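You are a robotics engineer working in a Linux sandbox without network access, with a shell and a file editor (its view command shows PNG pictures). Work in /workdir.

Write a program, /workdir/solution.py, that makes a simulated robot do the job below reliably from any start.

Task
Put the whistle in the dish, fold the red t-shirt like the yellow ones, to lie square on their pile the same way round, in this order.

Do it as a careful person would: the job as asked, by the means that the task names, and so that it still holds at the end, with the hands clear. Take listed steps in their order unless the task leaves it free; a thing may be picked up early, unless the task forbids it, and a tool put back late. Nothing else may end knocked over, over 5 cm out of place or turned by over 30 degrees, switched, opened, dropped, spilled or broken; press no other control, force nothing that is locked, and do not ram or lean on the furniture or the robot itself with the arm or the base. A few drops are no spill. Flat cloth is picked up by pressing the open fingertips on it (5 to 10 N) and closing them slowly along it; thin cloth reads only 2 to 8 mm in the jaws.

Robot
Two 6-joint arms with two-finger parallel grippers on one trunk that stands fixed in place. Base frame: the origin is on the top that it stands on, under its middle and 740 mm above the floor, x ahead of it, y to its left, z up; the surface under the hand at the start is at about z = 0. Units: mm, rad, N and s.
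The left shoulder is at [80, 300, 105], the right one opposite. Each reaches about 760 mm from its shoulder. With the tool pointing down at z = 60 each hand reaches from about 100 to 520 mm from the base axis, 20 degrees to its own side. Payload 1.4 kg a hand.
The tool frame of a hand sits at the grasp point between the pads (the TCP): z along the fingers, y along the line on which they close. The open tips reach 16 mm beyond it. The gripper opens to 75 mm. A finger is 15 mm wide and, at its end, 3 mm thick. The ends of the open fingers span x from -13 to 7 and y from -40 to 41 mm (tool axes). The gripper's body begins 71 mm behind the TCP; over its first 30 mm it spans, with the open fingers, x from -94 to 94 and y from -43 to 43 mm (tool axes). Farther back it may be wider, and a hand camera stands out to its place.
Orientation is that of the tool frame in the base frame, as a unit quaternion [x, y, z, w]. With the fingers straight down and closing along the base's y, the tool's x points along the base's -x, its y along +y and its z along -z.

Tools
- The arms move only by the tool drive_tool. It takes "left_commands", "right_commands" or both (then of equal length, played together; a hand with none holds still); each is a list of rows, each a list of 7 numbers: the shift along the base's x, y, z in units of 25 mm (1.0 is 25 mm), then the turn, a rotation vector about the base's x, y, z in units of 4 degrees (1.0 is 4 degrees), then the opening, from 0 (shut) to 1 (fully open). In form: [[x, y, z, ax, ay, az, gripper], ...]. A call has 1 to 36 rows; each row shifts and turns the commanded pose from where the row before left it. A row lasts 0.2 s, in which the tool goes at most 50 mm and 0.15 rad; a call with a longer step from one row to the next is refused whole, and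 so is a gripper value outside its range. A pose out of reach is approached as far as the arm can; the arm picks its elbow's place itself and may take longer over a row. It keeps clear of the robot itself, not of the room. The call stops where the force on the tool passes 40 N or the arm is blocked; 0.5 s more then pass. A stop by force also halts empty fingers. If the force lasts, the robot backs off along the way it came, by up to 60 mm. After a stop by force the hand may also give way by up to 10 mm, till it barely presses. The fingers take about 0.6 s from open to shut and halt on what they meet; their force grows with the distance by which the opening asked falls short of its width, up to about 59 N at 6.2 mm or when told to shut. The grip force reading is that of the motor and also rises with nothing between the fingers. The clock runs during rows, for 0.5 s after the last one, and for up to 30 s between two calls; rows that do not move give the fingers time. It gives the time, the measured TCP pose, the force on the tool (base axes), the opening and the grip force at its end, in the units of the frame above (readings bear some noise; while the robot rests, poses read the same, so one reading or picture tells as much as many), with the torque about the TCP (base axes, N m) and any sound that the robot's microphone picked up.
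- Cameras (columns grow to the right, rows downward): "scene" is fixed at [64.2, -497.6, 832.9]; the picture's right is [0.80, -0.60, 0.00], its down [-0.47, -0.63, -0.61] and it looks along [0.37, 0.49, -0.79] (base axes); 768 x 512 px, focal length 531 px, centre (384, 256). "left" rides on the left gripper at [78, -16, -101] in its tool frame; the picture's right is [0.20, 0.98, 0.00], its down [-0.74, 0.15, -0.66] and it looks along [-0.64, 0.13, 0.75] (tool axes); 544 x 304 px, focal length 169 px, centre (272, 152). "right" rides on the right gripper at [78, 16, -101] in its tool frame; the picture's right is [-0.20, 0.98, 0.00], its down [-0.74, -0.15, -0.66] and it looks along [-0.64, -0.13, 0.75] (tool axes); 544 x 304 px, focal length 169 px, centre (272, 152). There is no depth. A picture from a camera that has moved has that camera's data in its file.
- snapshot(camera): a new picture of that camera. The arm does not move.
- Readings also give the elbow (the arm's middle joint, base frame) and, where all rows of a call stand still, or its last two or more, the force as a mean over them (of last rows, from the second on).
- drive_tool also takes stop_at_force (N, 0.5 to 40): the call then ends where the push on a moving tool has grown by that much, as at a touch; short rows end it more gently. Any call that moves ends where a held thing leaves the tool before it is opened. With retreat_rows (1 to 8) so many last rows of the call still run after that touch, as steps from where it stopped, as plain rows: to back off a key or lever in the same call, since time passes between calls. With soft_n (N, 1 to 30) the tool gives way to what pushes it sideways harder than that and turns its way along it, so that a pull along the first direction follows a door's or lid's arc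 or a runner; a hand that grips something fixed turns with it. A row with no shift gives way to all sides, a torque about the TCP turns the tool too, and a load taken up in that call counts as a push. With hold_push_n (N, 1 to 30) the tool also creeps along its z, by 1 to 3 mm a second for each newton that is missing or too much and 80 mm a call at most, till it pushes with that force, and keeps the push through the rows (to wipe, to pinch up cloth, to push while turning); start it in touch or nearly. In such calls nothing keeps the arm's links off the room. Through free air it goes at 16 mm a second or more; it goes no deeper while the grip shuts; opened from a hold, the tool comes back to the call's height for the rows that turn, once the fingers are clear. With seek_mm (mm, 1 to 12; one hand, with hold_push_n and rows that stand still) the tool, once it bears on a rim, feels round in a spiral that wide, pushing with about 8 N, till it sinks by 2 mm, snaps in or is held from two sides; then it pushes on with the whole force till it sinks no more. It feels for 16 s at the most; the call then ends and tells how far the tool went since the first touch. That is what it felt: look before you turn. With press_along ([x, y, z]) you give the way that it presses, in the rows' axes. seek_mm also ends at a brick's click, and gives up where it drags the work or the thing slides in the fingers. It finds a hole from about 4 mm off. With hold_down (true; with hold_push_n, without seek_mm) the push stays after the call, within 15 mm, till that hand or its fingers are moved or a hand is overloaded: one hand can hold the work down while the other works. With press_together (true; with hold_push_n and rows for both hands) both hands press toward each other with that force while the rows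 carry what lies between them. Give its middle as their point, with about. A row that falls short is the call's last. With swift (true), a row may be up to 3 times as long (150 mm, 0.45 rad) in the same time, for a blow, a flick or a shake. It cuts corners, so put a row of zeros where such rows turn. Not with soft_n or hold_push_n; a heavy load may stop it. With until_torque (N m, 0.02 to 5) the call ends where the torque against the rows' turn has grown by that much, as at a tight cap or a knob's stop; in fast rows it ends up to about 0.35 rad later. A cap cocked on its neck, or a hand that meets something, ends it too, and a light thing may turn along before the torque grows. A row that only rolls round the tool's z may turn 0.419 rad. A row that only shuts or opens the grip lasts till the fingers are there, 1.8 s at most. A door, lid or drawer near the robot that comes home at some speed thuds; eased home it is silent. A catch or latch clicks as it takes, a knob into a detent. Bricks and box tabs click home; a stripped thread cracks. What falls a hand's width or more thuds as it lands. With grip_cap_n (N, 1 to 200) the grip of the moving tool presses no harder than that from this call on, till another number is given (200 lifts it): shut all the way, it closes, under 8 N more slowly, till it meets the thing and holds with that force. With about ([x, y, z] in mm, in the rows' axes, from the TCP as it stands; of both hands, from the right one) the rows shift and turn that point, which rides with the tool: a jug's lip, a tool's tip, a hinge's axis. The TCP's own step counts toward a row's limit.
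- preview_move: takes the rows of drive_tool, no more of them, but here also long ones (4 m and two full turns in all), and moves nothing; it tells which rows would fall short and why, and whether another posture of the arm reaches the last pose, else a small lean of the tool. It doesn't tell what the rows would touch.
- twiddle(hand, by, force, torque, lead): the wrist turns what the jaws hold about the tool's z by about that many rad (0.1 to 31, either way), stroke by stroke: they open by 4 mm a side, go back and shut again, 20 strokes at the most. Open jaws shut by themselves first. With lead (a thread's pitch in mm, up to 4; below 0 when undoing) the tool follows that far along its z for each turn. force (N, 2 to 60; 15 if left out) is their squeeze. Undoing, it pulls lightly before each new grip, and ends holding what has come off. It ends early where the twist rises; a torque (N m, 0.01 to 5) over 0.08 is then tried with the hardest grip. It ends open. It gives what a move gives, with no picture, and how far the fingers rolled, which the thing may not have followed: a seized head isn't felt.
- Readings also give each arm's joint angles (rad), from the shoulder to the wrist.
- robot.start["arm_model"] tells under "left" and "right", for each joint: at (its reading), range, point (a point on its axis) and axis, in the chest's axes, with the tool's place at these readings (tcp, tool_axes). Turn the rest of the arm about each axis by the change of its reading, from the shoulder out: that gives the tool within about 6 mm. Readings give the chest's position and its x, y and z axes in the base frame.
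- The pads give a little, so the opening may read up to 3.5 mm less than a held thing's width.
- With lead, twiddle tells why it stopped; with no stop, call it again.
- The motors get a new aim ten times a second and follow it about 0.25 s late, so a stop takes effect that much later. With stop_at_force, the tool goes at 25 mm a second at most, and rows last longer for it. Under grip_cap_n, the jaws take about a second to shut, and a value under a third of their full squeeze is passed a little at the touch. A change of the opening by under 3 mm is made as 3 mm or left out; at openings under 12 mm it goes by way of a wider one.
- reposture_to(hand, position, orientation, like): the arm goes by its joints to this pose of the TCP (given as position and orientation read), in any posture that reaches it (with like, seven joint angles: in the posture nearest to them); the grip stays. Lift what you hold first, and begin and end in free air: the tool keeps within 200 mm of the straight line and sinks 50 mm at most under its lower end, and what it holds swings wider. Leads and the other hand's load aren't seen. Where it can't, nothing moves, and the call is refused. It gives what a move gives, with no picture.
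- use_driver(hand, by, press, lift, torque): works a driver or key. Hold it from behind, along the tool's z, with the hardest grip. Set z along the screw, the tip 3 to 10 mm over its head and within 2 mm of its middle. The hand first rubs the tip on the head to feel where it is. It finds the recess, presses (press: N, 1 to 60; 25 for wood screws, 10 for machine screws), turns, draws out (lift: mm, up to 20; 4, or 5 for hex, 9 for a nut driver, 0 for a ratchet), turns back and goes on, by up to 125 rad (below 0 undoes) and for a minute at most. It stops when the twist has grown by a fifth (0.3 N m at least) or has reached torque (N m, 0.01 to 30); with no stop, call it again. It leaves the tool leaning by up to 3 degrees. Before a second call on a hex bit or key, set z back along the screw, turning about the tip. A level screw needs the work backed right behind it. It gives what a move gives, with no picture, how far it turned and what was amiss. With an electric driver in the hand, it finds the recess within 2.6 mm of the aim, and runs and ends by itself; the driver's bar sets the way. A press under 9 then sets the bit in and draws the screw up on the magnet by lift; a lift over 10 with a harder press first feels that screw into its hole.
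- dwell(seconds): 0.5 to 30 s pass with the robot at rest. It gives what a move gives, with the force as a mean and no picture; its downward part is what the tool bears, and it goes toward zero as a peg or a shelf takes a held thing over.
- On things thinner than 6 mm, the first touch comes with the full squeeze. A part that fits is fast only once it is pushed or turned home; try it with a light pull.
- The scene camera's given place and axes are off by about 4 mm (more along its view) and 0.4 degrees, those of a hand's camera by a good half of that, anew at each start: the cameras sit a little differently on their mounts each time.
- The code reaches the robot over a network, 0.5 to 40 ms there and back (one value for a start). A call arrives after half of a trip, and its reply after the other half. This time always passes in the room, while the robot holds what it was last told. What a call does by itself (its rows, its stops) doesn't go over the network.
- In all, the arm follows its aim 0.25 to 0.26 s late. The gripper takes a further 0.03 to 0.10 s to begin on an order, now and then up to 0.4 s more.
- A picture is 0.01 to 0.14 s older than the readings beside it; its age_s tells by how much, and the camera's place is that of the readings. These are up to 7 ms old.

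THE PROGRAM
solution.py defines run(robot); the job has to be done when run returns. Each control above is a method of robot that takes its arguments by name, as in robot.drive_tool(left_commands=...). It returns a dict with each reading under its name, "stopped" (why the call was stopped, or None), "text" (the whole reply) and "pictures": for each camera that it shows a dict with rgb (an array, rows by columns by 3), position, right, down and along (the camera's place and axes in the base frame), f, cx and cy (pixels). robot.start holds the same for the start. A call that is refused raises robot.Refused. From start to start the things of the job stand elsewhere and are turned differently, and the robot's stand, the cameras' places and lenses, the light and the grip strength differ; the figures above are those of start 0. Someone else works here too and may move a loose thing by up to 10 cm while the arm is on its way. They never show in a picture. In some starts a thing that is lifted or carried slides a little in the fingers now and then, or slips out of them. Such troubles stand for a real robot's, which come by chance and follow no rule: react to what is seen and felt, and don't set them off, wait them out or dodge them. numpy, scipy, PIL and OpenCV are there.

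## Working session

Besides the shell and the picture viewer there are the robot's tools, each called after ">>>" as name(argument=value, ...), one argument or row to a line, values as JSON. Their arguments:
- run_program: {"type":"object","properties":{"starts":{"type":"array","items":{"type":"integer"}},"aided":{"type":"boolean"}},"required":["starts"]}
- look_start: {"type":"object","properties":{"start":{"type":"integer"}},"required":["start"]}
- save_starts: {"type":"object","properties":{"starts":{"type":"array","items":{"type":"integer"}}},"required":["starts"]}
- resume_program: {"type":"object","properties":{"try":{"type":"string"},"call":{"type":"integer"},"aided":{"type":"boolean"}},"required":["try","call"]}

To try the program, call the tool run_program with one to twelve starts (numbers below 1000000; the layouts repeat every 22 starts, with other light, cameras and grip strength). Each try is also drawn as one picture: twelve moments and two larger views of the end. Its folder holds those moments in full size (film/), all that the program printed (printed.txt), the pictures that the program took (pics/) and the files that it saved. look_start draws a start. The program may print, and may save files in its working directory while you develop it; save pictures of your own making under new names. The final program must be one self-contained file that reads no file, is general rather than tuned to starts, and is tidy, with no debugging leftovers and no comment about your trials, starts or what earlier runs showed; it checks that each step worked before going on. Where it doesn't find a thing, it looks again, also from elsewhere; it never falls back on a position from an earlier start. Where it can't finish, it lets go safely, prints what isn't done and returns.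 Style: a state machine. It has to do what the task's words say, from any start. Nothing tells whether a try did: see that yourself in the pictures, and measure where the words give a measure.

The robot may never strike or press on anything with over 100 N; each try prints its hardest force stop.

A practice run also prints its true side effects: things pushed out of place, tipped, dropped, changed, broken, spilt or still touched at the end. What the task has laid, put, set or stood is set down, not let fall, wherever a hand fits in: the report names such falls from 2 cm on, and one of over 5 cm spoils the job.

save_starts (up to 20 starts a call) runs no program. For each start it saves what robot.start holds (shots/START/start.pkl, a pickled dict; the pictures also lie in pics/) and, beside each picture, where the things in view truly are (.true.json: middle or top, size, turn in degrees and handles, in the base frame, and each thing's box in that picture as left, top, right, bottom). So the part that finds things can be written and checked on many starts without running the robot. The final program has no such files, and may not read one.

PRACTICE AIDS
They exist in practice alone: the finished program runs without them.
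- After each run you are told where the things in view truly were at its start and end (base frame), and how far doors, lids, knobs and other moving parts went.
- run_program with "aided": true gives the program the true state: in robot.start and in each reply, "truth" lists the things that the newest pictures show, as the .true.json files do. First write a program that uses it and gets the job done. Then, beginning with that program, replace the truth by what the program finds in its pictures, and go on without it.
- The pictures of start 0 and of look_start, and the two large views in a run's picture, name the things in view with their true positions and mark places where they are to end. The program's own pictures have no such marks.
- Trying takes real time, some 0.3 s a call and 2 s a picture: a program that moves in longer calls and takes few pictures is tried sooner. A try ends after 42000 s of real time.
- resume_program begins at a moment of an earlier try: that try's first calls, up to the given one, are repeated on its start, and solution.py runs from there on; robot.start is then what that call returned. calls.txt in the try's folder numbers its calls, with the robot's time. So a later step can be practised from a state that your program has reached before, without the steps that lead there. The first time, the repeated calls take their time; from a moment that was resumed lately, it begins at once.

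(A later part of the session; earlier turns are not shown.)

```bash
cd /workdir; sed -n 341,700p src/job.py
```

```text
        The first fold is laid as far ahead as can be, which leaves both hands room for the next ones."""
        tops = self.lay_tops(lay, length, self.front + 44)
        far = min(self.plan.within_reach(h, p)[0] for h, p in tops.items())
        near = 60 + np.sqrt(max(120 ** 2 - (tops["right"][1] + 300) ** 2, (88 if lay.flap else 68) ** 2))
        if lay.flap:
            near = max(near, min(far - lay.drop - 80, 200))
        ends = pair(vec(near - 0.25 * lay.flap, tops["left"][1], 14 + 0.3 * lay.flap), vec(near, tops["right"][1], 14))
        return self.lay_tops(lay, length, min(far, near + lay.drop + 84)), ends

    def plan_grasps(self, spots, *later):
        self.plan.errors.update({h: self.eyes.error(h, s.point) for h, s in spots.items()})
        return self.plan.grasps({h: s._replace(point=self.reading(h, s.point)) for h, s in spots.items()}, *later)

    def plan_lift(self, lay):
        span = lay.spots["left"].point - lay.spots["right"].point
        swing = wrap(np.pi / 2 - bearing(span))
        slack = max(lay.length - norm(span), 0) / 2
        tops = {h: self.lay_tops(lay, lay.length, 422)[h] + vec(0, sign * slack, 15) for h, sign in pair(-1, 1).items()}
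        grasps, cost = self.plan_grasps(lay.spots, tops, swing)
        stops = self.plan.track({h: g.pose for h, g in grasps.items()}, [
            self.stop({h: at_height(lay.spots[h].point * (1 - s) + tops[h] * s, 14 + (tops[h][2] - 14) * rise) for h in HANDS},
                      {h: grasps[h].azimuth + swing * s for h in HANDS})
            for s, rise in ((0.02, 0.1), (0.15, 0.35), (0.35, 0.6), (0.55, 0.8), (0.8, 0.95), (1, 1))])
        return grasps, stops, {h: grasps[h].azimuth + swing for h in HANDS}, cost + self.plan.risk(stops)

    def can_lay(self, lay):
        if any(spot.point[0] > self.front - 20 or self.pile.holds(spot.point, 50) for spot in lay.spots.values()):
            return False
        try:
            cost = self.plan_lift(lay)[-1]
        except Stuck:
            cost = np.inf
        log("option", lay.name, [s.point.round()[:2] for s in lay.spots.values()], round(cost, 2))
        return cost < 3.5

    def grasp(self, grasps, height=60):
        """Hover, make sure that the shirt still lies there, correct the aim by the hands' cameras, and take it.
        Returns how far from its spot each hand has taken the cloth."""
        aimed, offsets = {h: self.eyes.error(h, at_height(g.pose.position, 0)) for h, g in grasps.items()}, {}
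        for hand, picture in self.hover_and_look({h: g.pose for h, g in grasps.items()}, height).items():
            grasp = grasps[hand]
            view, distance = View([picture], self.cloth.level), norm(TABLE.points - grasp.pose.tip - aimed[hand])
            near = view.seen & (distance < 130) & (np.abs(self.cloth.depth) > 22)
            wrong = near & (view.red != self.cloth.mask) & ~TABLE.grown(self.cloth.print, 15)
            if wrong.sum() > 0.25 * near.sum() > 50 and not self.failures:
                raise Stuck("the shirt has moved")
            at_edge = norm(grasp.follow) > 5
            misses = MISSES * ((1, 0, 0) if picture.trust == 1 else 0.35) @ turn(-grasp.bearing * UP)
            miss = self.cloth.shift_in(view, TABLE.points[distance < 55], 0, misses) * at_edge
            error, twist = picture.misreading
            log("  aim", hand, (aimed[hand] - error).round(), np.degrees(twist).round(), "miss", miss.round(), picture.trust)
            grasps[hand] = self.plan.corrected(hand, grasp, (aimed[hand] - error) * vec(1, 1, 0) + miss, -twist)
            offsets[hand] = miss * (picture.trust == 1)
        self.arms.take(grasps)
        return offsets

    def lift(self, stops, pace):
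        if self.plan.risk([{**self.arms.aim, **stop} for stop in stops]) > 3.5:
            raise Stuck("the arms have no room")
        self.arms.play(self.arms.path(stops[0], pace=(30, 0.14), by_joints=True), slack=80)
        self.arms.settle(stops[0])
        self.arms.move(*stops[1:], pace=pace, by_joints=True)
        self.arms.check_hold(stops[0])

    def span(self):
        left, right = (self.arms.pose(h).tip for h in HANDS)
        return norm(left + self.eyes.error("left", left) - right - self.eyes.error("right", right))

    def stretch(self, length):
        """Part the hands until the cloth is taut or this long. Returns how far apart they can be."""
        arms = self.arms
        while (before := self.span()) < length - 8:
            step = min((length - before) / 2, 13)
            arms.move({h: arms.aim[h]._replace(position=arms.aim[h].position + sign * step * Y)
                       for h, sign in pair(1, -1).items()})
            pull = (arms.read("right", "force") - arms.read("left", "force"))[1] / 2
            if pull > 8 or self.span() - before < 2 or (pull > 2.4 and self.span() - before < 1.5 * step):
                return self.span() - 8
        return min(self.span(), length)

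    def lay(self):
        """Hang the shirt from two points and draw it toward the robot while it comes down."""
        arms, lay = self.arms, self.choice
        grasps, stops, azimuths, _ = self.plan_lift(lay)
        self.grasp(grasps)
        self.lift(stops, (70, 0.25))
        length = lay.length if lay.flap else self.stretch(lay.length)
        tops, ends = self.lay_line(lay, length)
        log("lay", length, ends, tops)
        bends = pair(0.8 if lay.flap else 1, 1)
        stops = [self.stop({h: p + (tops[h] - p) * vec(s ** bends[h], s, s) for h, p in ends.items()}, azimuths)
                 for s in (1, 0.75, 0.5, 0.25, 0)]
        if lay.flap:
            stops += [self.stop({**ends, "left": ends["left"] + lay.flap * vec(ahead, 0, up)}, azimuths, {"left": 0.8 * ahead * Y})
                      for ahead, up in ((0.4, 0.12), (0.8, -0.05), (1, -0.3))]
        stops = self.plan.track(arms.aim, stops)
        rows = arms.path(stops[0], pace=(48, 0.2), by_joints=True)
        rows += rows[-1:] * 4
        arms.play(rows + arms.through(stops[1:], rows[-1], pace=(55, 0.22), by_joints=True))
        arms.check_hold(HANDS)
        arms.release(HANDS, brushes={"left": X} if lay.flap else {})
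        return self.did(lay.name)

    def drag_spots(self):
        """Where one hand may take the shirt, the best first: a loose end, else anywhere inside its outline."""
        cloth = self.cloth
        beside = self.table() & ~self.pile.holds(TABLE.points, 55) & ~self.dish.holds(TABLE.points, 35)
        if self.failures < 2:
            if not self.history:
                tip = cloth.extreme(Y)
            else:
                tip = cloth.ends()[0] if self.history[-1] == "drag" else cloth.extreme(X)
            if TABLE.sample(beside, tip[None]):
                yield self.spot(tip, play=1.0)
        for area, z, angle in ((beside, 0, 2.0 * len(self.history)),
                               (self.pile.holds(TABLE.points, -30), PILE_TOP, self.pile.yaw + np.pi)):
            depth = np.minimum(cloth.depth, self.front - 35 - TABLE.points[..., 0]) * area
            inner = TABLE.points[depth > np.clip(depth.max() - 5, 15, 28)]
            for k in range(4 if len(inner) else 0):
                way = heading(angle + 2.0 * (self.failures + k))
                yield Spot.pinch(at_height(inner[(inner @ way).argmax()], z))

    def plan_drag(self):
        top = vec(335, self.left_limit() - 90, 555)
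        end = top - vec(5, 520, 531)
        for spot in self.drag_spots():
            up = [at_height(spot.point * (1 - s) + top * s, z + spot.point[2] * (1 - s))
                  for s, z in ((0, 65), (0.1, 205), (0.4, 390), (1, top[2]))]
            try:
                grasps, cost = self.plan_grasps({"right": spot}, {"right": top})
                if cost < 3.5:
                    return grasps, self.plan.track({"right": grasps["right"].pose}, [
                        self.stop({"right": p}, {"right": grasps["right"].azimuth})
                        for p in up + [top + (end - top) * s for s in (0.25, 0.5, 0.75, 1)]])
            except Stuck:
                continue
        raise Stuck("the shirt is out of reach")

    def drag_out(self):
        """Lift the shirt by one point and lay it out in a line, so that a far corner comes to its end."""
        grasps, stops = self.plan_drag()
        if self.cloth.level > PILE_TOP:
            self.arms.travel(pair(self.arms.parked("left", 1), self.arms.parked("right")))
        self.grasp(grasps, 100)
        self.lift(stops[:4], (90, 0.28))
        self.arms.move(*stops[4:], pace=(65, 0.25), by_joints=True)
        self.arms.check_hold(["right"])
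        self.arms.release(["right"], 0.45)
        return self.did("drag")

    # ---- Folding

    def first_fold(self):
        """A point of the folded edge, the direction across the shirt, and how far in the collar's middle and the hem's corner lie."""
        fit = self.fit
        near = [self.cloth.extreme(-fit.rotation[:, 0], fit.place(vec(-FOLD_U, y, 0)), 60) for y in (-340, -50)]
        across = np.cross(unit(near[1] - near[0]), UP)
        return near[0], across, *((fit.place(np.array([(0, -412, 0), (150, 0, 0)])) - near[0]) @ across)

    def half_folded(self):
        if self.fit.shape is not SIDEWAYS or self.cloth.face_up:
            return False
        collar, hem = self.first_fold()[2:]
        log("first fold: collar", collar, "hem", hem, self.cloth.area)
        return self.fit.score > 0.62 and abs(collar - FOLD_U) < 22 and abs(hem - 146 - FOLD_U) < 32

    def squared(self, length, tolerance, widest):
        """Whether the shirt is a tidy rectangle of this length and of the pile's width."""
        box = self.cloth.box(np.pi / 2)
        log("squared", box, self.cloth.excess(box), self.cloth.cover(box))
        return (abs(2 * box.half[0] - length) < tolerance and 150 < 2 * box.half[1] < widest
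                and self.cloth.excess(box).max() < 24 and self.cloth.cover(box) > 0.9)

    def dragged(self, drag):
        """How far the shirt's trailing end has truly come in a drag by about so much."""
        view, way = View([self.eyes.picture("scene")], 6), unit(drag)
        tail = (self.cloth.depth > -45) & ((TABLE.points - self.cloth.extreme(-way)) @ way < 70)
        moved = self.cloth.shift_in(view, TABLE.points[tail] + drag, drag, MISSES)
        log("dragged", drag, moved - drag)
        return moved

    def turn_over(self, spots, goals, drag=0 * X):
        """Carry two spots of an edge in an arc to their goals, like the page of a book; drag the shirt first."""
        onward = unit(sum(goals[h] - s.point for h, s in spots.items()) * vec(1, 1, 0))
        spans = {h: (goals[h] - s.point) @ onward for h, s in spots.items()}

        def stop(grasps, angle, shift):
            share = np.interp(angle, (0.6, 2.6), (0, 1))
            return self.stop({h: goals[h] + shift - span * onward * (1 + np.cos(angle)) / 2
                              + min(0.45 * span, 150) * np.sin(angle) * UP for h, span in spans.items()},
                             {h: g.azimuth + share * flip_roll(g.bearing, onward) for h, g in grasps.items()},
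                             dict.fromkeys(HANDS, 0.85 * share * np.cross(UP, onward)))

        def route(grasps, moved):
            pull, steps = drag + 16 * unit(drag), int(np.ceil(norm(drag) / 45))
            places = [(0.6, min(k / steps, 1) * pull) for k in range(steps + 2)] if steps else [(0.6, drag)]
            places += [(0.6 + (np.pi - 0.6) * s, pull + (moved - pull) * s) for s in np.linspace(0, 1, 9)[1:]]
            return self.plan.track({h: g.pose for h, g in grasps.items()}, [stop(grasps, *place) for place in places])

        later = ({h: p + drag for h, p in goals.items()}, 0.0, onward)
        self.rehearse(route(self.plan_grasps(spots, *later)[0], drag)[-1])
        grasps, cost = self.plan_grasps(spots, *later)
        self.grasp(grasps)
        stops = route(grasps, drag)
        log("turn", [s.point.round() for s in spots.values()], goals, drag, cost, self.plan.risk(stops))
        poses([{h: g.pose for h, g in grasps.items()}] + stops)
        self.lift(stops[:-8] if drag.any() else stops, (35, 0.2))
        if drag.any():
            stops = route(grasps, self.dragged(drag))
            peek(self)
            self.arms.move(*stops[-8:], pace=(35, 0.2), by_joints=True)
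            self.arms.check_hold(HANDS)
        self.arms.arrive(stops[-1])
        peek(self)
        self.arms.release(HANDS, brushes=dict.fromkeys(HANDS, onward))

    def fold_second_side(self):
        """Turn the far side over, a little farther at the hem than at the sleeve, which keeps it shut later on."""
        edge, across, collar, hem = self.first_fold()
        spots = pair(self.hem_corner(), self.spot(self.cloth.nearest_edge(self.fit.place(vec(236, -291, 0))),
                                                  self.fit.rotation @ heading(np.pi + 0.3), 23, play=0.3, tilt=0.15))
        pleats = np.clip(collar + 214 - (spots["right"].point - edge) @ across, 0, 20)
        widths = pair(np.clip(hem - 76, 146, 158), np.clip(2 * collar - 6, 161, 167) - pleats / 2)
        log("second: d", [(s.point - edge) @ across for s in spots.values()], "collar", collar, "hem", hem)
        left, right = (s.point + (widths[h] - (s.point - edge) @ across) * across for h, s in spots.items())
        self.turn_over(spots, {h: mirrored(s.point, left, np.cross(unit(left - right), UP)) + 15 * UP for h, s in spots.items()})
        return self.did("second side")

    def fold_in_half(self):
        """Draw the strip by its hem to where both hands have room, and lay the hem on the shoulders."""
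        box = self.cloth.box(np.pi / 2)
        along, sides = heading(box.yaw), pair(heading(box.yaw - np.pi / 2), heading(box.yaw + np.pi / 2))
        depth = 26 + 3 * self.failures
        spots = {h: Spot(self.cloth.inside_corner(along, side, depth, 22), box.yaw + np.pi + 0.14, 0.3, depth + 21.0,
                         (0.17, 0.08, 0), -0.25 * side * (h == "right")) for h, side in sides.items()}
        half = norm(spots["left"].point - spots["right"].point) / 2 + 3
        middle = box.centre - (box.half[0] - depth - 18) * along + 4 * sides["left"] + 20 * UP
        goals = {h: middle + half * side for h, side in sides.items()}
        distance = max(min(self.fold_limit(), 20) - box.centre[1], 0)
        ahead = np.clip(290 - box.centre[0] - distance * along[0], 0, 0.14 * distance)
        self.turn_over(spots, goals, distance * along + ahead * X)
        return self.did("half")

    def stack_route(self, box, grasps, points):
        """Stops for the hands that hold the folded shirt at these points: nine up and over to the pile, the rest down on it."""
        pile, along, out = self.pile, heading(box.yaw), heading(self.pile.yaw)
        start, collar = sum(points.values()) / 2, box.local(self.cloth.collar(box))
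        offsets = {h: 1.03 * (p - start) for h, p in points.items()}
        hang, swing = box.local(start)[0] - collar[0], wrap(pile.yaw + np.pi - box.yaw)
        edge = pile.centre - FOLDED_HALF[0] * out + (0.3 * collar[1] - box.local(start)[1]) * np.cross(UP, out) + pile.top * UP

        def frame(swung, flipped):
            return turn(swing * swung * UP) @ turn(np.pi * flipped * np.cross(along, UP))

        def upright(z):
            """The place at this height over the pile that is nearest to its rear edge and within the left hand's reach."""
            place = edge - 12 * np.cross(UP, out) + z * UP
            tip = self.reading("left", place + frame(1, 0.5) @ offsets["left"])
            return place + out * ((self.plan.within_reach("left", tip - 8 * out, 3) - tip) @ out - 4)

        def stop(centre, swung, flipped):
            ridges = {h: heading(g.bearing + np.pi / 2) for h, g in grasps.items()}
            return (self.stop({h: centre + frame(swung, flipped) @ offset for h, offset in offsets.items()},
                              {h: g.azimuth + swing * swung + flip_roll(g.bearing, -along) * flipped for h, g in grasps.items()},
                              dict.fromkeys(HANDS, 1.4 * np.cross(UP, out) * max(flipped - 0.5, 0)), 3),
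                    {h: (ridges[h] @ g.pose.axes, frame(swung, flipped) @ ridges[h]) for h, g in grasps.items()})

        top, over, touch = start - 0.6 * hang * along + (hang + 90) * UP, upright(hang + 52), upright(hang - 2)
        end = edge + (100 + hang / 2) * out + 23 * UP
        places = [(start + (top - start) * vec(s * s, s * s, s), 0, s / 2) for s in (0.2, 0.45, 0.7, 1)]
        places += [(top + (over - top) * s, min(1.25 * s, 1), 0.5) for s in (0.2, 0.4, 0.6, 0.8, 1)]
        places += [(touch + (end - touch) * vec(s, s, s ** 1.25), 1, 0.5 + s / 2) for s in np.linspace(0, 1, 7)]
        log("route", list(points.values()), hang, pile, end)
        return self.plan.track({h: g.pose for h, g in grasps.items()}, *zip(*(stop(*place) for place in places)))

    def stack(self):
        """Lift the folded shirt by its fold, set its collar on that of the pile and lay it down from there."""
        arms, box, depth = self.arms, self.cloth.box(np.pi / 2), 32 + 4 * self.failures
        pile = self.pile = self.search(find_pile, self.table(), keep(self, self.look_at_pile()))
        along, side, out, inward = heading(box.yaw), heading(box.yaw - np.pi / 2), heading(pile.yaw), box.yaw + np.pi + 0.17
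        points = {h: self.cloth.rim(box.centre + aside * side, along) + depth * heading(inward) for h, aside in pair(60, -60).items()}
        spots = {h: Spot(points[h], inward, 0.15, depth + 22.0, (0.28, 0.2), lean * side) for h, lean in pair(-0.25, 0.45).items()}
        later = ({h: pile.centre + 75 * out + aside * np.cross(UP, out) for h, aside in pair(60, -60).items()},
                 wrap(pile.yaw + np.pi - box.yaw), -along)
        self.rehearse(self.stack_route(box, self.plan_grasps(spots, *later)[0], points)[-1])
        grasps, cost = self.plan_grasps(spots, *later)
        points = {h: points[h] + offset for h, offset in self.grasp(grasps).items()}
        if min(map(arms.width, HANDS)) < 3.8 and self.failures < 2:
            raise Stuck("a hand does not hold all layers")
        stops = self.stack_route(box, grasps, points)
        log("stack", cost, self.plan.risk(stops))
        poses([{h: g.pose for h, g in grasps.items()}] + stops)
        self.lift(stops[:9], (35, 0.2))
        arms.arrive(stops[8])
        peek(self)
        arms.play(arms.through(stops[9:], pace=(28, 0.2), by_joints=True), slack=80)
        arms.check_hold(HANDS)
        arms.arrive(stops[-1])
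        peek(self)
        arms.release(HANDS, 0.42, pair(out, out + 0.45 * UP))
        self.did("stack")
        return "check_pile"

    def check_pile(self):
        """A shirt that does not lie neatly on the pile is taken off and folded anew."""
        pictures = self.look_at_pile() + [self.eyes.picture("scene")]
        pictures[-1].trust = 0.05
        keep(self, pictures)
        self.cloth = Cloth(View(pictures, PILE_TOP + 10, 40))
        flaw = max(self.cloth.flaws(self.pile).values())
        log("ON PILE", self.cloth.box(self.pile.yaw), self.pile, flaw, self.cloth.flaws(self.pile))
        dump(self, pictures, PILE_TOP + 10, 40)
        if flaw >= min(FIRST_DEMAND + 0.04 * (self.history.count("stack") - 1), 1) and self.spent() < 0.72:
            return "inspect"
        self.shirt_done = flaw < 1
        return "find_whistle" if self.shirt_done else "done"


def run(robot):
    Job(Traced(robot)).run()
```

```bash
cd /workdir; diff dev/old/src_057/job.py src/job.py | cut -c1-200; cat dev/peeks.py; cat dev/stk.py; cat dev/trace.py
```

```text
3c3,5
< FOLD_U = 84.0
---
> MOST_SECONDS, MOST_STATES, MOST_FAILURES = 39000, 400, 10
> FIRST_DEMAND = 0.82  # the flaw that passes at the first attempt; each further one may be a little worse, up to 1
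> FOLD_U = 84.0  # from the shirt's middle to a side fold
30c32
<         self.failures = 0
---
>         self.began, self.states, self.failures = time.time(), 0, 0
35c37,38
<         for _ in range(MAX_STATES):
---
>         while state != "done" and self.spent() < 1 and self.failures <= MOST_FAILURES:
>             self.states += 1
43,44d45
<             if state == "done" or self.failures > 10:
<                 break
52a54,57
>     def spent(self):
>         """The share of its time and steps that the job has used."""
>         return max((time.time() - self.began) / MOST_SECONDS, self.states / MOST_STATES)
> 
62,63c67
<         self.arms.travel({h: Pose(*self.arms.kin[h].forward(q), 0.0 if h == "left" and self.held else 0.3)
<                           for h, q in LOOKOUTS[lookout].items()})
---
>         self.arms.travel({h: self.arms.parked(h, lookout)._replace(grip=0.0 if h == "left" and self.held else 0.3) for h in HANDS})
73,74c77,78
<         for lookout, corner in zip(LOOKOUTS[1:3], self.pile.corners()[::2]):
<             axes = arms.kin["left"].forward(lookout["left"])[1]
---
>         for lookout, corner in zip((1, 2), self.pile.corners()[::2]):
>             axes = arms.parked("left", lookout).axes
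108a113,117
>     def fold_limit(self):
>         """How far to the left an edge may lie for both hands to take it, one behind the other."""
>         rear, front = self.pile.corners()[2:, 1]
>         return min(rear - 52, front - 82)
> 
127a137,147
>     def hover_and_look(self, poses, height):
>         """A picture from each hand over its pose; from higher up where too little of the table shows."""
>         self.arms.hover(poses, height)
>         pictures = {h: self.eyes.picture(h) for h in poses}
>         if lost := [h for h, picture in pictures.items() if picture.trust < 1]:
>             self.arms.hover(poses, height + 70, 0)
>             pictures.update({h: self.eyes.picture(h) for h in lost})
>             log("  higher", lost, [p.trust for p in pictures.values()])
>             self.arms.hover(poses, height, 0)
>         return pictures
> 
130,133c150,151
<         self.arms.hover({h: p._replace(grip=0.3) for h, p in poses.items()}, 45)
<         for hand in poses:
<             picture = self.eyes.picture(hand)
<             log("  rehearse", hand, picture.trust, self.eyes.error(hand, self.arms.pose(hand).position))
---
>         self.hover_and_look({h: p._replace(grip=0.3) for h, p in poses.items()}, 45)
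>         log("  rehearse", [self.eyes.error(h, p.position) for h, p in poses.items()])
163a182,183
>         with contextlib.suppress(Stuck, self.robot.Refused):
>             arms.part()
244c264,266
<         if not stacked:
---
>         if stacked:
>             self.cloth = Cloth(View(pictures, PILE_TOP + 15))
>         else:
259,260d280
<         if len(self.history) >= (LAST_RETRY if stacked else MAX_ACTIONS) or late(self, stacked):
<             return "done"
314,320c334
<     def lay_ends(self, lay, length):
<         """Where the hands come down."""
<         y = min(self.left_limit() - 30, -25 if lay.flap else np.inf)
<         x = 60 + np.sqrt(max(120 ** 2 - (y - length + 300) ** 2, (88 if lay.flap else 68) ** 2))
<         return pair(vec(x - 0.25 * lay.flap, y, 14 + 0.3 * lay.flap), vec(x, y - length, 14))
< 
<     def lay_tops(self, lay, ends, x):
---
>     def lay_tops(self, lay, length, x):
322c336,348
<         return {h: vec(x, p[1], lay.drop + 52 + 0.44 * lay.flap * (h == "left")) for h, p in ends.items()}
---
>         y = min(self.left_limit() - 30, self.fold_limit() - 16 if lay.flap else np.inf)
>         return pair(vec(x, y, lay.drop + 52 + 0.44 * lay.flap), vec(x, y - length, lay.drop + 52))
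> 
>     def lay_line(self, lay, length):
>         """Where the hands begin to draw the hanging shirt in, and where they come down.
>         The first fold is laid as far ahead as can be, which leaves both hands room for the next ones."""
>         tops = self.lay_tops(lay, length, self.front + 44)
>         far = min(self.plan.within_reach(h, p)[0] for h, p in tops.items())
>         near = 60 + np.sqrt(max(120 ** 2 - (tops["right"][1] + 300) ** 2, (88 if lay.flap else 68) ** 2))
>         if lay.flap:
>             near = max(near, min(far - lay.drop - 80, 200))
>         ends = pair(vec(near - 0.25 * lay.flap, tops["left"][1], 14 + 0.3 * lay.flap), vec(near, tops["right"][1], 14))
>         return self.lay_tops(lay, length, min(far, near + lay.drop + 84)), ends
331d356
<         ends = self.lay_ends(lay, lay.length)
333c358
<         tops = {h: self.lay_tops(lay, ends, 422)[h] + vec(0, sign * slack, 15) for h, sign in pair(-1, 1).items()}
---
>         tops = {h: self.lay_tops(lay, lay.length, 422)[h] + vec(0, sign * slack, 15) for h, sign in pair(-1, 1).items()}
355,358c380,382
<         self.arms.hover({h: g.pose for h, g in grasps.items()}, height)
<         for hand, grasp in grasps.items():
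<             picture = self.eyes.picture(hand)
<             view, distance = View([picture], 6), norm(TABLE.points - grasp.pose.tip - aimed[hand])
---
>         for hand, picture in self.hover_and_look({h: g.pose for h, g in grasps.items()}, height).items():
>             grasp = grasps[hand]
>             view, distance = View([picture], self.cloth.level), norm(TABLE.points - grasp.pose.tip - aimed[hand])
364c388
<             misses = MISSES * vec(1, picture.trust < 1, 0) @ turn(-grasp.bearing * UP)
---
>             misses = MISSES * ((1, 0, 0) if picture.trust == 1 else 0.35) @ turn(-grasp.bearing * UP)
366c390
<             error, twist = self.eyes.misreading(hand, self.arms.pose(hand).position)
---
>             error, twist = picture.misreading
374c398,400
<         self.arms.play(self.arms.path(stops[0], by_joints=True), slack=80)
---
>         if self.plan.risk([{**self.arms.aim, **stop} for stop in stops]) > 3.5:
>             raise Stuck("the arms have no room")
>         self.arms.play(self.arms.path(stops[0], pace=(30, 0.14), by_joints=True), slack=80)
402,405c428
<         ends = self.lay_ends(lay, length)
<         tops = self.lay_tops(lay, ends, ends["right"][0] + lay.drop + 84)
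<         x = min(self.front + 44, *(self.plan.within_reach(h, p)[0] for h, p in tops.items()))
<         tops = self.lay_tops(lay, ends, x)
---
>         tops, ends = self.lay_line(lay, length)
407c430,432
<         stops = [self.stop({h: p + (tops[h] - p) * s for h, p in ends.items()}, azimuths) for s in (1, 0.75, 0.5, 0.25, 0)]
---
>         bends = pair(0.8 if lay.flap else 1, 1)
>         stops = [self.stop({h: p + (tops[h] - p) * vec(s ** bends[h], s, s) for h, p in ends.items()}, azimuths)
>                  for s in (1, 0.75, 0.5, 0.25, 0)]
456a482,483
>         if self.cloth.level > PILE_TOP:
>             self.arms.travel(pair(self.arms.parked("left", 1), self.arms.parked("right")))
484c511
<         return (abs(2 * box.half[0] - length) < tolerance and 152 < 2 * box.half[1] < widest
---
>         return (abs(2 * box.half[0] - length) < tolerance and 150 < 2 * box.half[1] < widest
536c563
<         widths = pair(np.clip(hem - 78, 142, 156), np.clip(2 * collar - 8, 159, 165) - pleats / 2)
---
>         widths = pair(np.clip(hem - 76, 146, 158), np.clip(2 * collar - 6, 161, 167) - pleats / 2)
547c574
<         spots = {h: Spot(self.cloth.inside_corner(along, side, depth, 22), box.yaw + np.pi + 0.1, 0.25, depth + 21.0,
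---
>         spots = {h: Spot(self.cloth.inside_corner(along, side, depth, 22), box.yaw + np.pi + 0.14, 0.3, depth + 21.0,
552c579
<         distance = max(min(self.pile.corners()[:, 1].min() - 52, 24) - box.centre[1], 0)
---
>         distance = max(min(self.fold_limit(), 20) - box.centre[1], 0)
563c590
<         edge = pile.centre - FOLDED_HALF[0] * out + 0.3 * collar[1] * np.cross(UP, out) + pile.top * UP
---
>         edge = pile.centre - FOLDED_HALF[0] * out + (0.3 * collar[1] - box.local(start)[1]) * np.cross(UP, out) + pile.top * UP
582c609
<         end = edge + (96 + hang / 2) * out + 23 * UP
---
>         end = edge + (100 + hang / 2) * out + 23 * UP
613c640
<         arms.release(HANDS, brushes=dict.fromkeys(HANDS, out))
---
>         arms.release(HANDS, 0.42, pair(out, out + 0.45 * UP))
623,624c650,651
<         self.shirt_done = self.cloth.flaw(self.pile) < 1
<         log("ON PILE", self.cloth.box(self.pile.yaw), self.pile, self.cloth.flaw(self.pile))
---
>         flaw = max(self.cloth.flaws(self.pile).values())
>         log("ON PILE", self.cloth.box(self.pile.yaw), self.pile, flaw, self.cloth.flaws(self.pile))
626c653,656
<         return "find_whistle" if self.shirt_done else "inspect"
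---
>         if flaw >= min(FIRST_DEMAND + 0.04 * (self.history.count("stack") - 1), 1) and self.spent() < 0.72:
>             return "inspect"
>         self.shirt_done = flaw < 1
>         return "find_whistle" if self.shirt_done else "done"
"""peeks.py RUN state which cams [starts]: crops of the peeks (which: 0,1,2; cams: s,l,r)"""
exec(open('/workdir/dev/lib.py').read()); exec(open('/workdir/dev/draw.py').read())
import re
S=int(os.environ.get('SIZE',400)); MM=float(os.environ.get('MM',170)); ims=[]
for d in sorted(glob.glob(f'/workdir/runs/{sys.argv[1]}_start*')):
    if sys.argv[5:] and d.split('start')[-1] not in sys.argv[5:]: continue
    parts=open(d+'/log.txt').read().split('STATE '+sys.argv[2])
    if len(parts)<2: continue
    ns=re.findall(r'PEEK (\d+)',parts[int(os.environ.get('N',1))].split('STATE')[0])
    for j in map(int,sys.argv[3].split(',')):
        if j>=len(ns): continue
        P=pickle.load(open(f'{d}/peek_{int(ns[j]):03d}.pkl','rb')); l,r=vec(*P['readings']['left_position']),vec(*P['readings']['right_position'])
        for cam in sys.argv[4].split(','):
            c=P['pics'][dict(s='scene',l='left',r='right')[cam]]; c={k:np.array(v) if isinstance(v,list) else v for k,v in c.items()}; rgb=cv2.imdecode(c['rgb'],1)[...,::-1]
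            if cam=='s':
                m=(l+r)/2; m=m-UP*100 if m[2]>200 else m-(X*90 if m[1]>90 else Y*80*(sys.argv[2]=='stack')); uv,z=project(c,m); k=int(MM*c['f']/z); h,w=rgb.shape[:2]; u,v=np.clip(uv.astype(int),k,(w-k,h-k))
                im=cv2.resize(rgb[v-k:v+k,u-k:u+k],(S,S),interpolation=cv2.INTER_CUBIC)
            else: im=cv2.resize(np.pad(rgb[:,52:492],((68,68),(0,0),(0,0))),(S,S),interpolation=cv2.INTER_CUBIC)
            cv2.putText(im,f"{d[-3:]} {j}{cam}",(3,14),0,.5,(0,255,255),1); ims.append(im)
montage(ims,int(os.environ.get('COLS',4)),'/workdir/dev/m0.png')
"""stk.py RUN[,RUN]: jaw widths in the stack and the outcome"""
import sys,glob,re
for d in [d for r in sys.argv[1].split(',') for d in sorted(glob.glob(f'/workdir/runs/{r}_start*'))]:
    txt=open(d+'/log.txt').read(); parts=txt.split('STATE stack')
    for i,part in enumerate(parts[1:]):
        body=part.split('STATE')[0]
        if '\nstack ' not in body: continue
        pre,post=body.split('\nstack ')
        rows=[l for l in pre.split('\n') if re.match(r'\[\d+\] w',l)][-2:]+[l for l in post.split('\n') if re.match(r'\[\d+\] w',l)][:2]
        f=lambda l:' '.join(f'{h}z{z} F{F} w{w}' for h,z,F,w in re.findall(r'\| (.) \[.*?, .*?, (.*?)\] F\[.*?, .*?, (.*?)\] w([\d.]+)',l))
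        w=lambda l:'/'.join(re.findall(r'\] w([\d.]+) g',l))
        print(d[-12:],i,f(rows[0]),'|',f(rows[1]),'|',w(rows[-1]),re.findall(r'squared (<.*?>)',parts[i])[-1:],re.findall(r'ON PILE (<.*?>) <.*?> ?(\S*)',part)[:1])

# ---- development only: logs every call and saves the readings with each picture
import time as _time, builtins as _b, json as _json, pickle as _pickle
_LOG=[]
def log(*a):
    if not _LOG: _LOG.append(open('log.txt','w'))
    _b.print(*map(_fmt,a),file=_LOG[0],flush=True)
def _fmt(v):
    if isinstance(v,Block): return f"<{v.centre[0]:.0f},{v.centre[1]:.0f} {np.degrees(v.yaw):.0f}d {2*v.half[0]:.0f}x{2*v.half[1]:.0f}>"
    if isinstance(v,dict): return '{'+' '.join(f'{k}:{_fmt(x)}' for k,x in v.items())+'}'
    if isinstance(v,(list,tuple,np.ndarray)): return '['+','.join(_fmt(x) for x in v)+']'
    if isinstance(v,(float,np.floating)): return f'{v:.0f}' if abs(v)>=20 or np.isinf(v) or v==round(v) else f'{v:.2f}'
    return str(v)
class Traced:
    def __init__(self,robot):
        self.r=robot; self.start=dict(robot.start); self.Refused=robot.Refused; self.w0=_time.time(); self.n=0; self.shots=0
        if 'left_position' not in self.start: self.start.update(robot.dwell(seconds=0.5))
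        self.start.setdefault('arm_model',ARM_MODEL); self.last=self.start; self.truth=self.start.get('truth')
    def __getattr__(self,name):
        def call(**k):
            r=getattr(self.r,name)(**k); self.n+=1
            if r.get('truth'): self.truth=r['truth']
            if name=='preview_move':
                if 'short' in r['text']: log('   preview:',r['text'].replace('\n',' / ')[:200])
            elif name=='snapshot':
                self.shots+=1
                _json.dump({k_:v for k_,v in self.last.items() if k_ not in ('pictures','text','arm_model','truth')}|{'truth':self.truth,'camera':k['camera']},open(f'state_{self.shots:03d}.json','w'))
                s=self.shirt()
                log(f"[{self.n}] snap {self.shots} {k['camera']}",{a:s[a] for a in ('own_corners','neck','lies_open','top_z') if a in s} if s and k['camera']=='scene' else '')
            else:
                self.last=r; hs=[h for h in HANDS if h+'_commands' in k] or HANDS
                extra=[l[:160] for l in r['text'].split('\n') if not l.startswith(('left_','right_','time','chest')) and 'joints allow' not in l]
                log(f"[{self.n}] w{_time.time()-self.w0:.0f} t{r['time']}",*[f"| {h[0]} {np.round(r[h+'_position']).astype(int).tolist()} F{np.round(r[h+'_force']).astype(int).tolist()} w{r[h+'_gripper_width']} g{r[h+'_grip_force']:.0f}" for h in hs],r['stopped'] or '',*extra)
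            return r
        return call
    def shirt(self):
        for t in self.truth or []:
            if t['name']=='red t-shirt': return t
MOST_SECONDS=6800; FIRST_DEMAND=0
def variant(job):
    return ''
def peek(job):
    log('PEEK',job.robot.shots+1)
    n=job.robot.shots+1; P={c:job.robot.snapshot(camera=c)['pictures'][c] for c in ('scene',)+HANDS}
    for p in P.values(): p['rgb']=cv2.imencode('.jpg',np.uint8(p['rgb']),[1,97])[1]
    _pickle.dump(dict(pics=P,pile=tuple(job.pile),neutral=job.eyes.neutral,readings={k:v for k,v in job.arms.readings.items() if k.startswith(HANDS)}),open(f'peek_{n:03d}.pkl','wb'))
def keep(job,pictures):
    job.kept=getattr(job,'kept',0)+1
    _pickle.dump(dict(pics=[{**vars(p),'rgb':np.uint8(p.rgb)} for p in pictures],truth=job.robot.truth,pile=tuple(job.pile),history=list(job.history)),open(f'over_{job.kept:02d}.pkl','wb'))
    return pictures
def dump(job,pictures,z=6,choosy=3):
    C,Q=(np.array(a) for a in zip(*(p.flatten(TABLE,z) for p in pictures))); W=(Q/(Q.max(0)+1e-9))[...,None]**choosy
    c=(C*W).sum(0)/(W.sum(0)+1e-12); im=np.uint8(np.clip(np.exp(c)*125-8,0,255)*(Q.max(0)>0)[...,None])
    job.dumps=getattr(job,'dumps',0)+1; f=job.fit; s=job.robot.shirt()
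    _pickle.dump(dict(im=im,colours=np.float16(c),quality=np.float16(Q.max(0)),history=list(job.history),failures=job.failures,truth=job.robot.truth,call=job.robot.n,
        outline=f.place(f.shape.outline),matched=f.matched,score=f.score,shape=f.shape.name,pile=tuple(job.pile),dish=tuple(job.dish),front=job.front,errors=job.eyes.errors,grain=np.float16(job.eyes.grain),weight=job.eyes.weight>0),open(f'look_{job.dumps:02d}.pkl','wb'))
    log('LOOK',job.dumps,'call',job.robot.n,job.history[-1:],f'{f.shape.name} {f.score:.2f} area {job.cloth.area:.0f} print {job.cloth.print.sum()*6.25:.0f} hidden {job.cloth.hidden:.2f} trust',[p.trust for p in pictures])

def poses(stops):
    for st in stops: log('     ',*[f"{h[0]} {_fmt(p.tip.round())} z{_fmt(p.axes[:,2].round(1))} y{_fmt(p.axes[:,1].round(1))}" for h,p in st.items()])
def where():
    import traceback,sys
    tb=sys.exc_info()[2]; names=[f.name for f in traceback.extract_tb(tb)][2:]
    while tb.tb_next: tb=tb.tb_next
    v=tb.tb_frame.f_locals
    return '@'+'>'.join(n for n in names if n[0]!='<')+(f" {v['hand']} {_fmt(np.reshape(v['positions'],(-1,3))[0])} {_fmt(v['axes'][0].T.round(1))}" if 'positions' in v else '')
```

```bash
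cd /workdir; awk '/STATE stack/{f=1} f{print} /ON PILE/{exit}' runs/060_start261/log.txt | cut -c1-260 | head -90; cat dev/rel.py; cat dev/tru.py
```

```text
STATE stack
[269] w4261 t389.0 | l [452, 354, 354] F[1, 0, 2] w22.1 g0 | r [255, -553, 371] F[0, 0, 0] w22.4 g0 
[270] snap 109 left 
[271] w4263 t390.5 | l [288, 139, 371] F[1, 1, 2] w22.1 g0 | r [254, -552, 369] F[0, 0, 1] w22.4 g0 
[272] snap 110 left 
route [[341,-4.02,0],[221,-1.52,0]] 191 <302,236 0d 228x185> [384,239,73]
[273] w4269 t394.8 | l [384, 301, 130] F[1, 0, 2] w22.1 g0 | r [386, 162, 132] F[-1, -1, 0] w22.4 g0 
[274] snap 111 left 
[275] snap 112 right 
  rehearse [[2.98,-4.54,0],[-2.56,4.22,0]]
[276] w4272 t397.1 | r [212, 27, 80] F[-1, 0, 0] w56.4 g0 
[277] w4273 t398.6 | l [342, 21, 78] F[-4, 2, -2] w56.2 g0 
[278] snap 113 left 
[279] snap 114 right 
  aim left [-2,0,-1] [1,1,-2] miss [0,0,0] 1
  aim right [1,-4,2] [0,0,-2] miss [1,-7,0] 1
[280] w4301 t400.8 | l [341, 24, 34] F[2, 0, 1] w56.2 g0 | r [216, 12, 28] F[0, 0, 2] w56.4 g0 
[281] w4383 t403.7 | l [343, 0, 25] F[-2, 2, 3] w5.9 g40 | r [223, 1, 18] F[-1, 3, 7] w5.4 g6 
route [[341,-4.02,0],[223,-8.92,0]] 188 <302,236 0d 228x185> [382,240,73]
stack 0.81 0.40
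      l [333,17,12] z[-0.40,-0.40,-0.80] y[-0.20,0.90,-0.30] r [224,12,10] z[0.50,-0.10,-0.80] y[-0.20,1,-0.20]
      l [341,-13,57] z[-0.30,-0.50,-0.80] y[-0.20,0.90,-0.40] r [226,-18,54] z[0.60,-0,-0.80] y[-0.10,1,-0.10]
      l [341,-33,129] z[-0.30,-0.60,-0.70] y[-0.20,0.80,-0.50] r [225,-34,121] z[0.70,-0,-0.70] y[-0.10,1,-0]
      l [339,-67,199] z[-0.10,-0.70,-0.70] y[0.30,0.60,-0.70] r [223,-63,189] z[0.60,0.20,-0.70] y[-0.10,1,0.10]
      l [336,-126,283] z[0,-0.80,-0.50] y[0.40,0.50,-0.80] r [220,-118,272] z[0.70,0.30,-0.70] y[-0.20,1,0.20]
      l [318,-31,286] z[0.10,-0.80,-0.60] y[0,0.60,-0.80] r [210,-72,274] z[0.60,0.40,-0.70] y[-0.50,0.90,0.20]
      l [291,60,288] z[0.20,-0.70,-0.70] y[-0.30,0.60,-0.70] r [209,-24,277] z[0.40,0.50,-0.80] y[-0.70,0.70,0]
      l [258,144,291] z[0.40,-0.50,-0.70] y[-0.50,0.50,-0.70] r [215,31,279] z[0.30,0.60,-0.70] y[-0.90,0.40,-0.10]
      l [219,219,293] z[0.70,-0.30,-0.70] y[-0.50,0.50,-0.70] r [225,95,282] z[0.20,0.70,-0.60] y[-1,0.10,-0.20]
      l [208,289,295] z[0.80,0.10,-0.60] y[-0.50,0.70,-0.50] r [211,164,284] z[0,0.80,-0.60] y[-1,0.10,0]
      l [192,289,241] z[0.70,0.20,-0.70] y[-0.70,0.30,-0.60] r [195,164,230] z[-0.20,0.70,-0.70] y[-1,-0,0.30]
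      l [221,291,224] z[0.50,0,-0.80] y[-0.80,0.10,-0.50] r [225,166,213] z[-0.30,0.80,-0.60] y[-0.90,-0.10,0.40]
      l [255,294,199] z[0.30,-0.10,-0.90] y[-0.90,0.10,-0.30] r [255,167,190] z[-0.30,0.70,-0.60] y[-0.90,-0.10,0.30]
      l [288,297,171] z[0.20,-0.30,-0.90] y[-1,0.10,-0.20] r [285,169,163] z[-0.30,0.70,-0.70] y[-0.80,0.20,0.50]
      l [320,301,141] z[0,-0.30,-0.90] y[-1,0.20,-0.10] r [316,171,135] z[-0.30,0.70,-0.60] y[-0.90,0.10,0.50]
      l [353,303,108] z[-0.10,-0.30,-0.90] y[-0.90,0.30,-0] r [347,172,105] z[-0.20,0.70,-0.70] y[-0.90,0.20,0.50]
      l [385,305,73] z[-0.10,-0.30,-0.90] y[-0.90,0.40,-0.10] r [379,174,73] z[-0.10,0.70,-0.70] y[-0.90,0.20,0.40]
[282] w4443 t405.6 | l [345, -4, 58] F[0, 0, -1] w5.7 g40 | r [215, -31, 66] F[1, 0, -1] w3.2 g57 
[283] w4593 t411.3 | l [203, 275, 313] F[0, -1, -1] w5.1 g36 | r [208, 147, 292] F[-1, 0, -2] w2.7 g57 
[284] w4615 t412.2 | l [195, 287, 310] F[0, -1, 1] w5.4 g37 | r [210, 153, 294] F[-2, -1, -3] w2.7 g57 
[285] w4630 t412.9 | l [194, 288, 305] F[1, -2, 2] w5.4 g36 | r [209, 153, 294] F[-1, 1, -3] w2.7 g58 
PEEK 115
[286] snap 115 scene {own_corners:[[219,164,109],[251,322,131],[203,165,153],[205,309,176]] neck:[187,296,82] lies_open:0.11 top_z:315}
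[287] snap 116 left 
[288] snap 117 right 
[289] w4730 t416.4 | l [386, 304, 97] F[-2, 0, 1] w5.1 g36 | r [375, 166, 101] F[0, 1, 1] w2.4 g57 
[290] w4756 t417.3 | l [388, 307, 92] F[-1, -2, 1] w5.1 g36 | r [382, 165, 86] F[0, 1, 1] w2.4 g57 
[291] w4781 t418.1 | l [388, 308, 90] F[1, -1, 0] w5.1 g36 | r [382, 164, 78] F[-1, 0, 1] w2.4 g57 
PEEK 118
[292] snap 118 scene {own_corners:[[228,142,59],[256,315,54],[256,175,64],[243,305,65]] neck:[186,300,43] lies_open:0.26 top_z:94}
[293] snap 119 left 
[294] snap 120 right 
[295] w4834 t420.5 | l [428, 313, 144] F[3, 0, 0] w31.1 g0 | r [425, 157, 137] F[-2, -1, -2] w31.3 g0 
STATE check_pile
[296] w4837 t423.7 | l [476, 358, 345] F[1, 1, 2] w22.1 g0 | r [255, -559, 380] F[-1, 2, 0] w31.3 g0 
[297] snap 121 left 
[298] w4839 t425.3 | l [278, 138, 381] F[2, 0, 2] w22.1 g0 | r [253, -552, 369] F[1, 0, 2] w31.3 g0 
[299] snap 122 left 
[300] snap 123 scene {own_corners:[[228,141,59],[255,315,53],[256,175,64],[241,305,65]] neck:[186,300,41] lies_open:0.27 top_z:90}
ON PILE <292,246 -6d 225x178> <302,236 0d 228x185> 1.88 {edges:0.67 size:0.90 outline:1.81 turn:0.69 squareness:1.06 creases:1.02 print:0.70 collar:1.88}
import sys,glob,re,numpy as np
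for d in [d for r in sys.argv[1].split(',') for d in sorted(glob.glob(f'/workdir/runs/{r}_start*'))]:
    T=open(d+'/log.txt').read()
    for part in T.split('STATE stack')[1:]:
        if 'ON PILE' not in part.split('STATE inspect')[0]: continue
        part=part.split('STATE inspect')[0]; L=part.split('\n')
        N=[np.array(eval(m)) for m in re.findall(r'neck:(\[.*?\])',part)]
        P=[l for l in L if l.startswith('      l ')]
        k=[i for i,l in enumerate(L) if l.startswith('PEEK')][1]
        print(d[-3:],'shift',N[2]-N[1],P[-1].strip()); print('     ',L[k-1][:150]); print('     ',L[k+4][:190])
import sys,glob,json,pickle,numpy as np
from scipy.spatial.transform import Rotation as R
for d in [d for r in sys.argv[1].split(',') for d in sorted(glob.glob(f'/workdir/runs/{r}_start*'))]:
    Y=[t for fn in sorted(glob.glob(d+'/state_*.json'))[:12] for t in json.load(open(fn))['truth'] or [] if 'yellow' in t['name'] and t['centre'][2]>30]
    for f in sorted(glob.glob(d+'/over_*.pkl')):
        D=pickle.load(open(f,'rb'))
        if D['history'][-1]!='stack' or not Y: continue
        s=[t for t in D['truth'] if t['name']=='red t-shirt'][0]; M=R.from_rotvec([0,0,np.radians(Y[0]['yaw']-90)]).as_matrix(); L=lambda p:((np.array(p)-np.array(Y[0]['centre'])*(1,1,0))@M).round().astype(int).tolist()
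        print(d[-12:],f[-6:-4],'c',L(s['centre']),'N',L(s['neck']),'corners',sorted(L(s['corners'])),'top',s['top_z'],'open',s['lies_open'])
print(s); print(Y[0])
```

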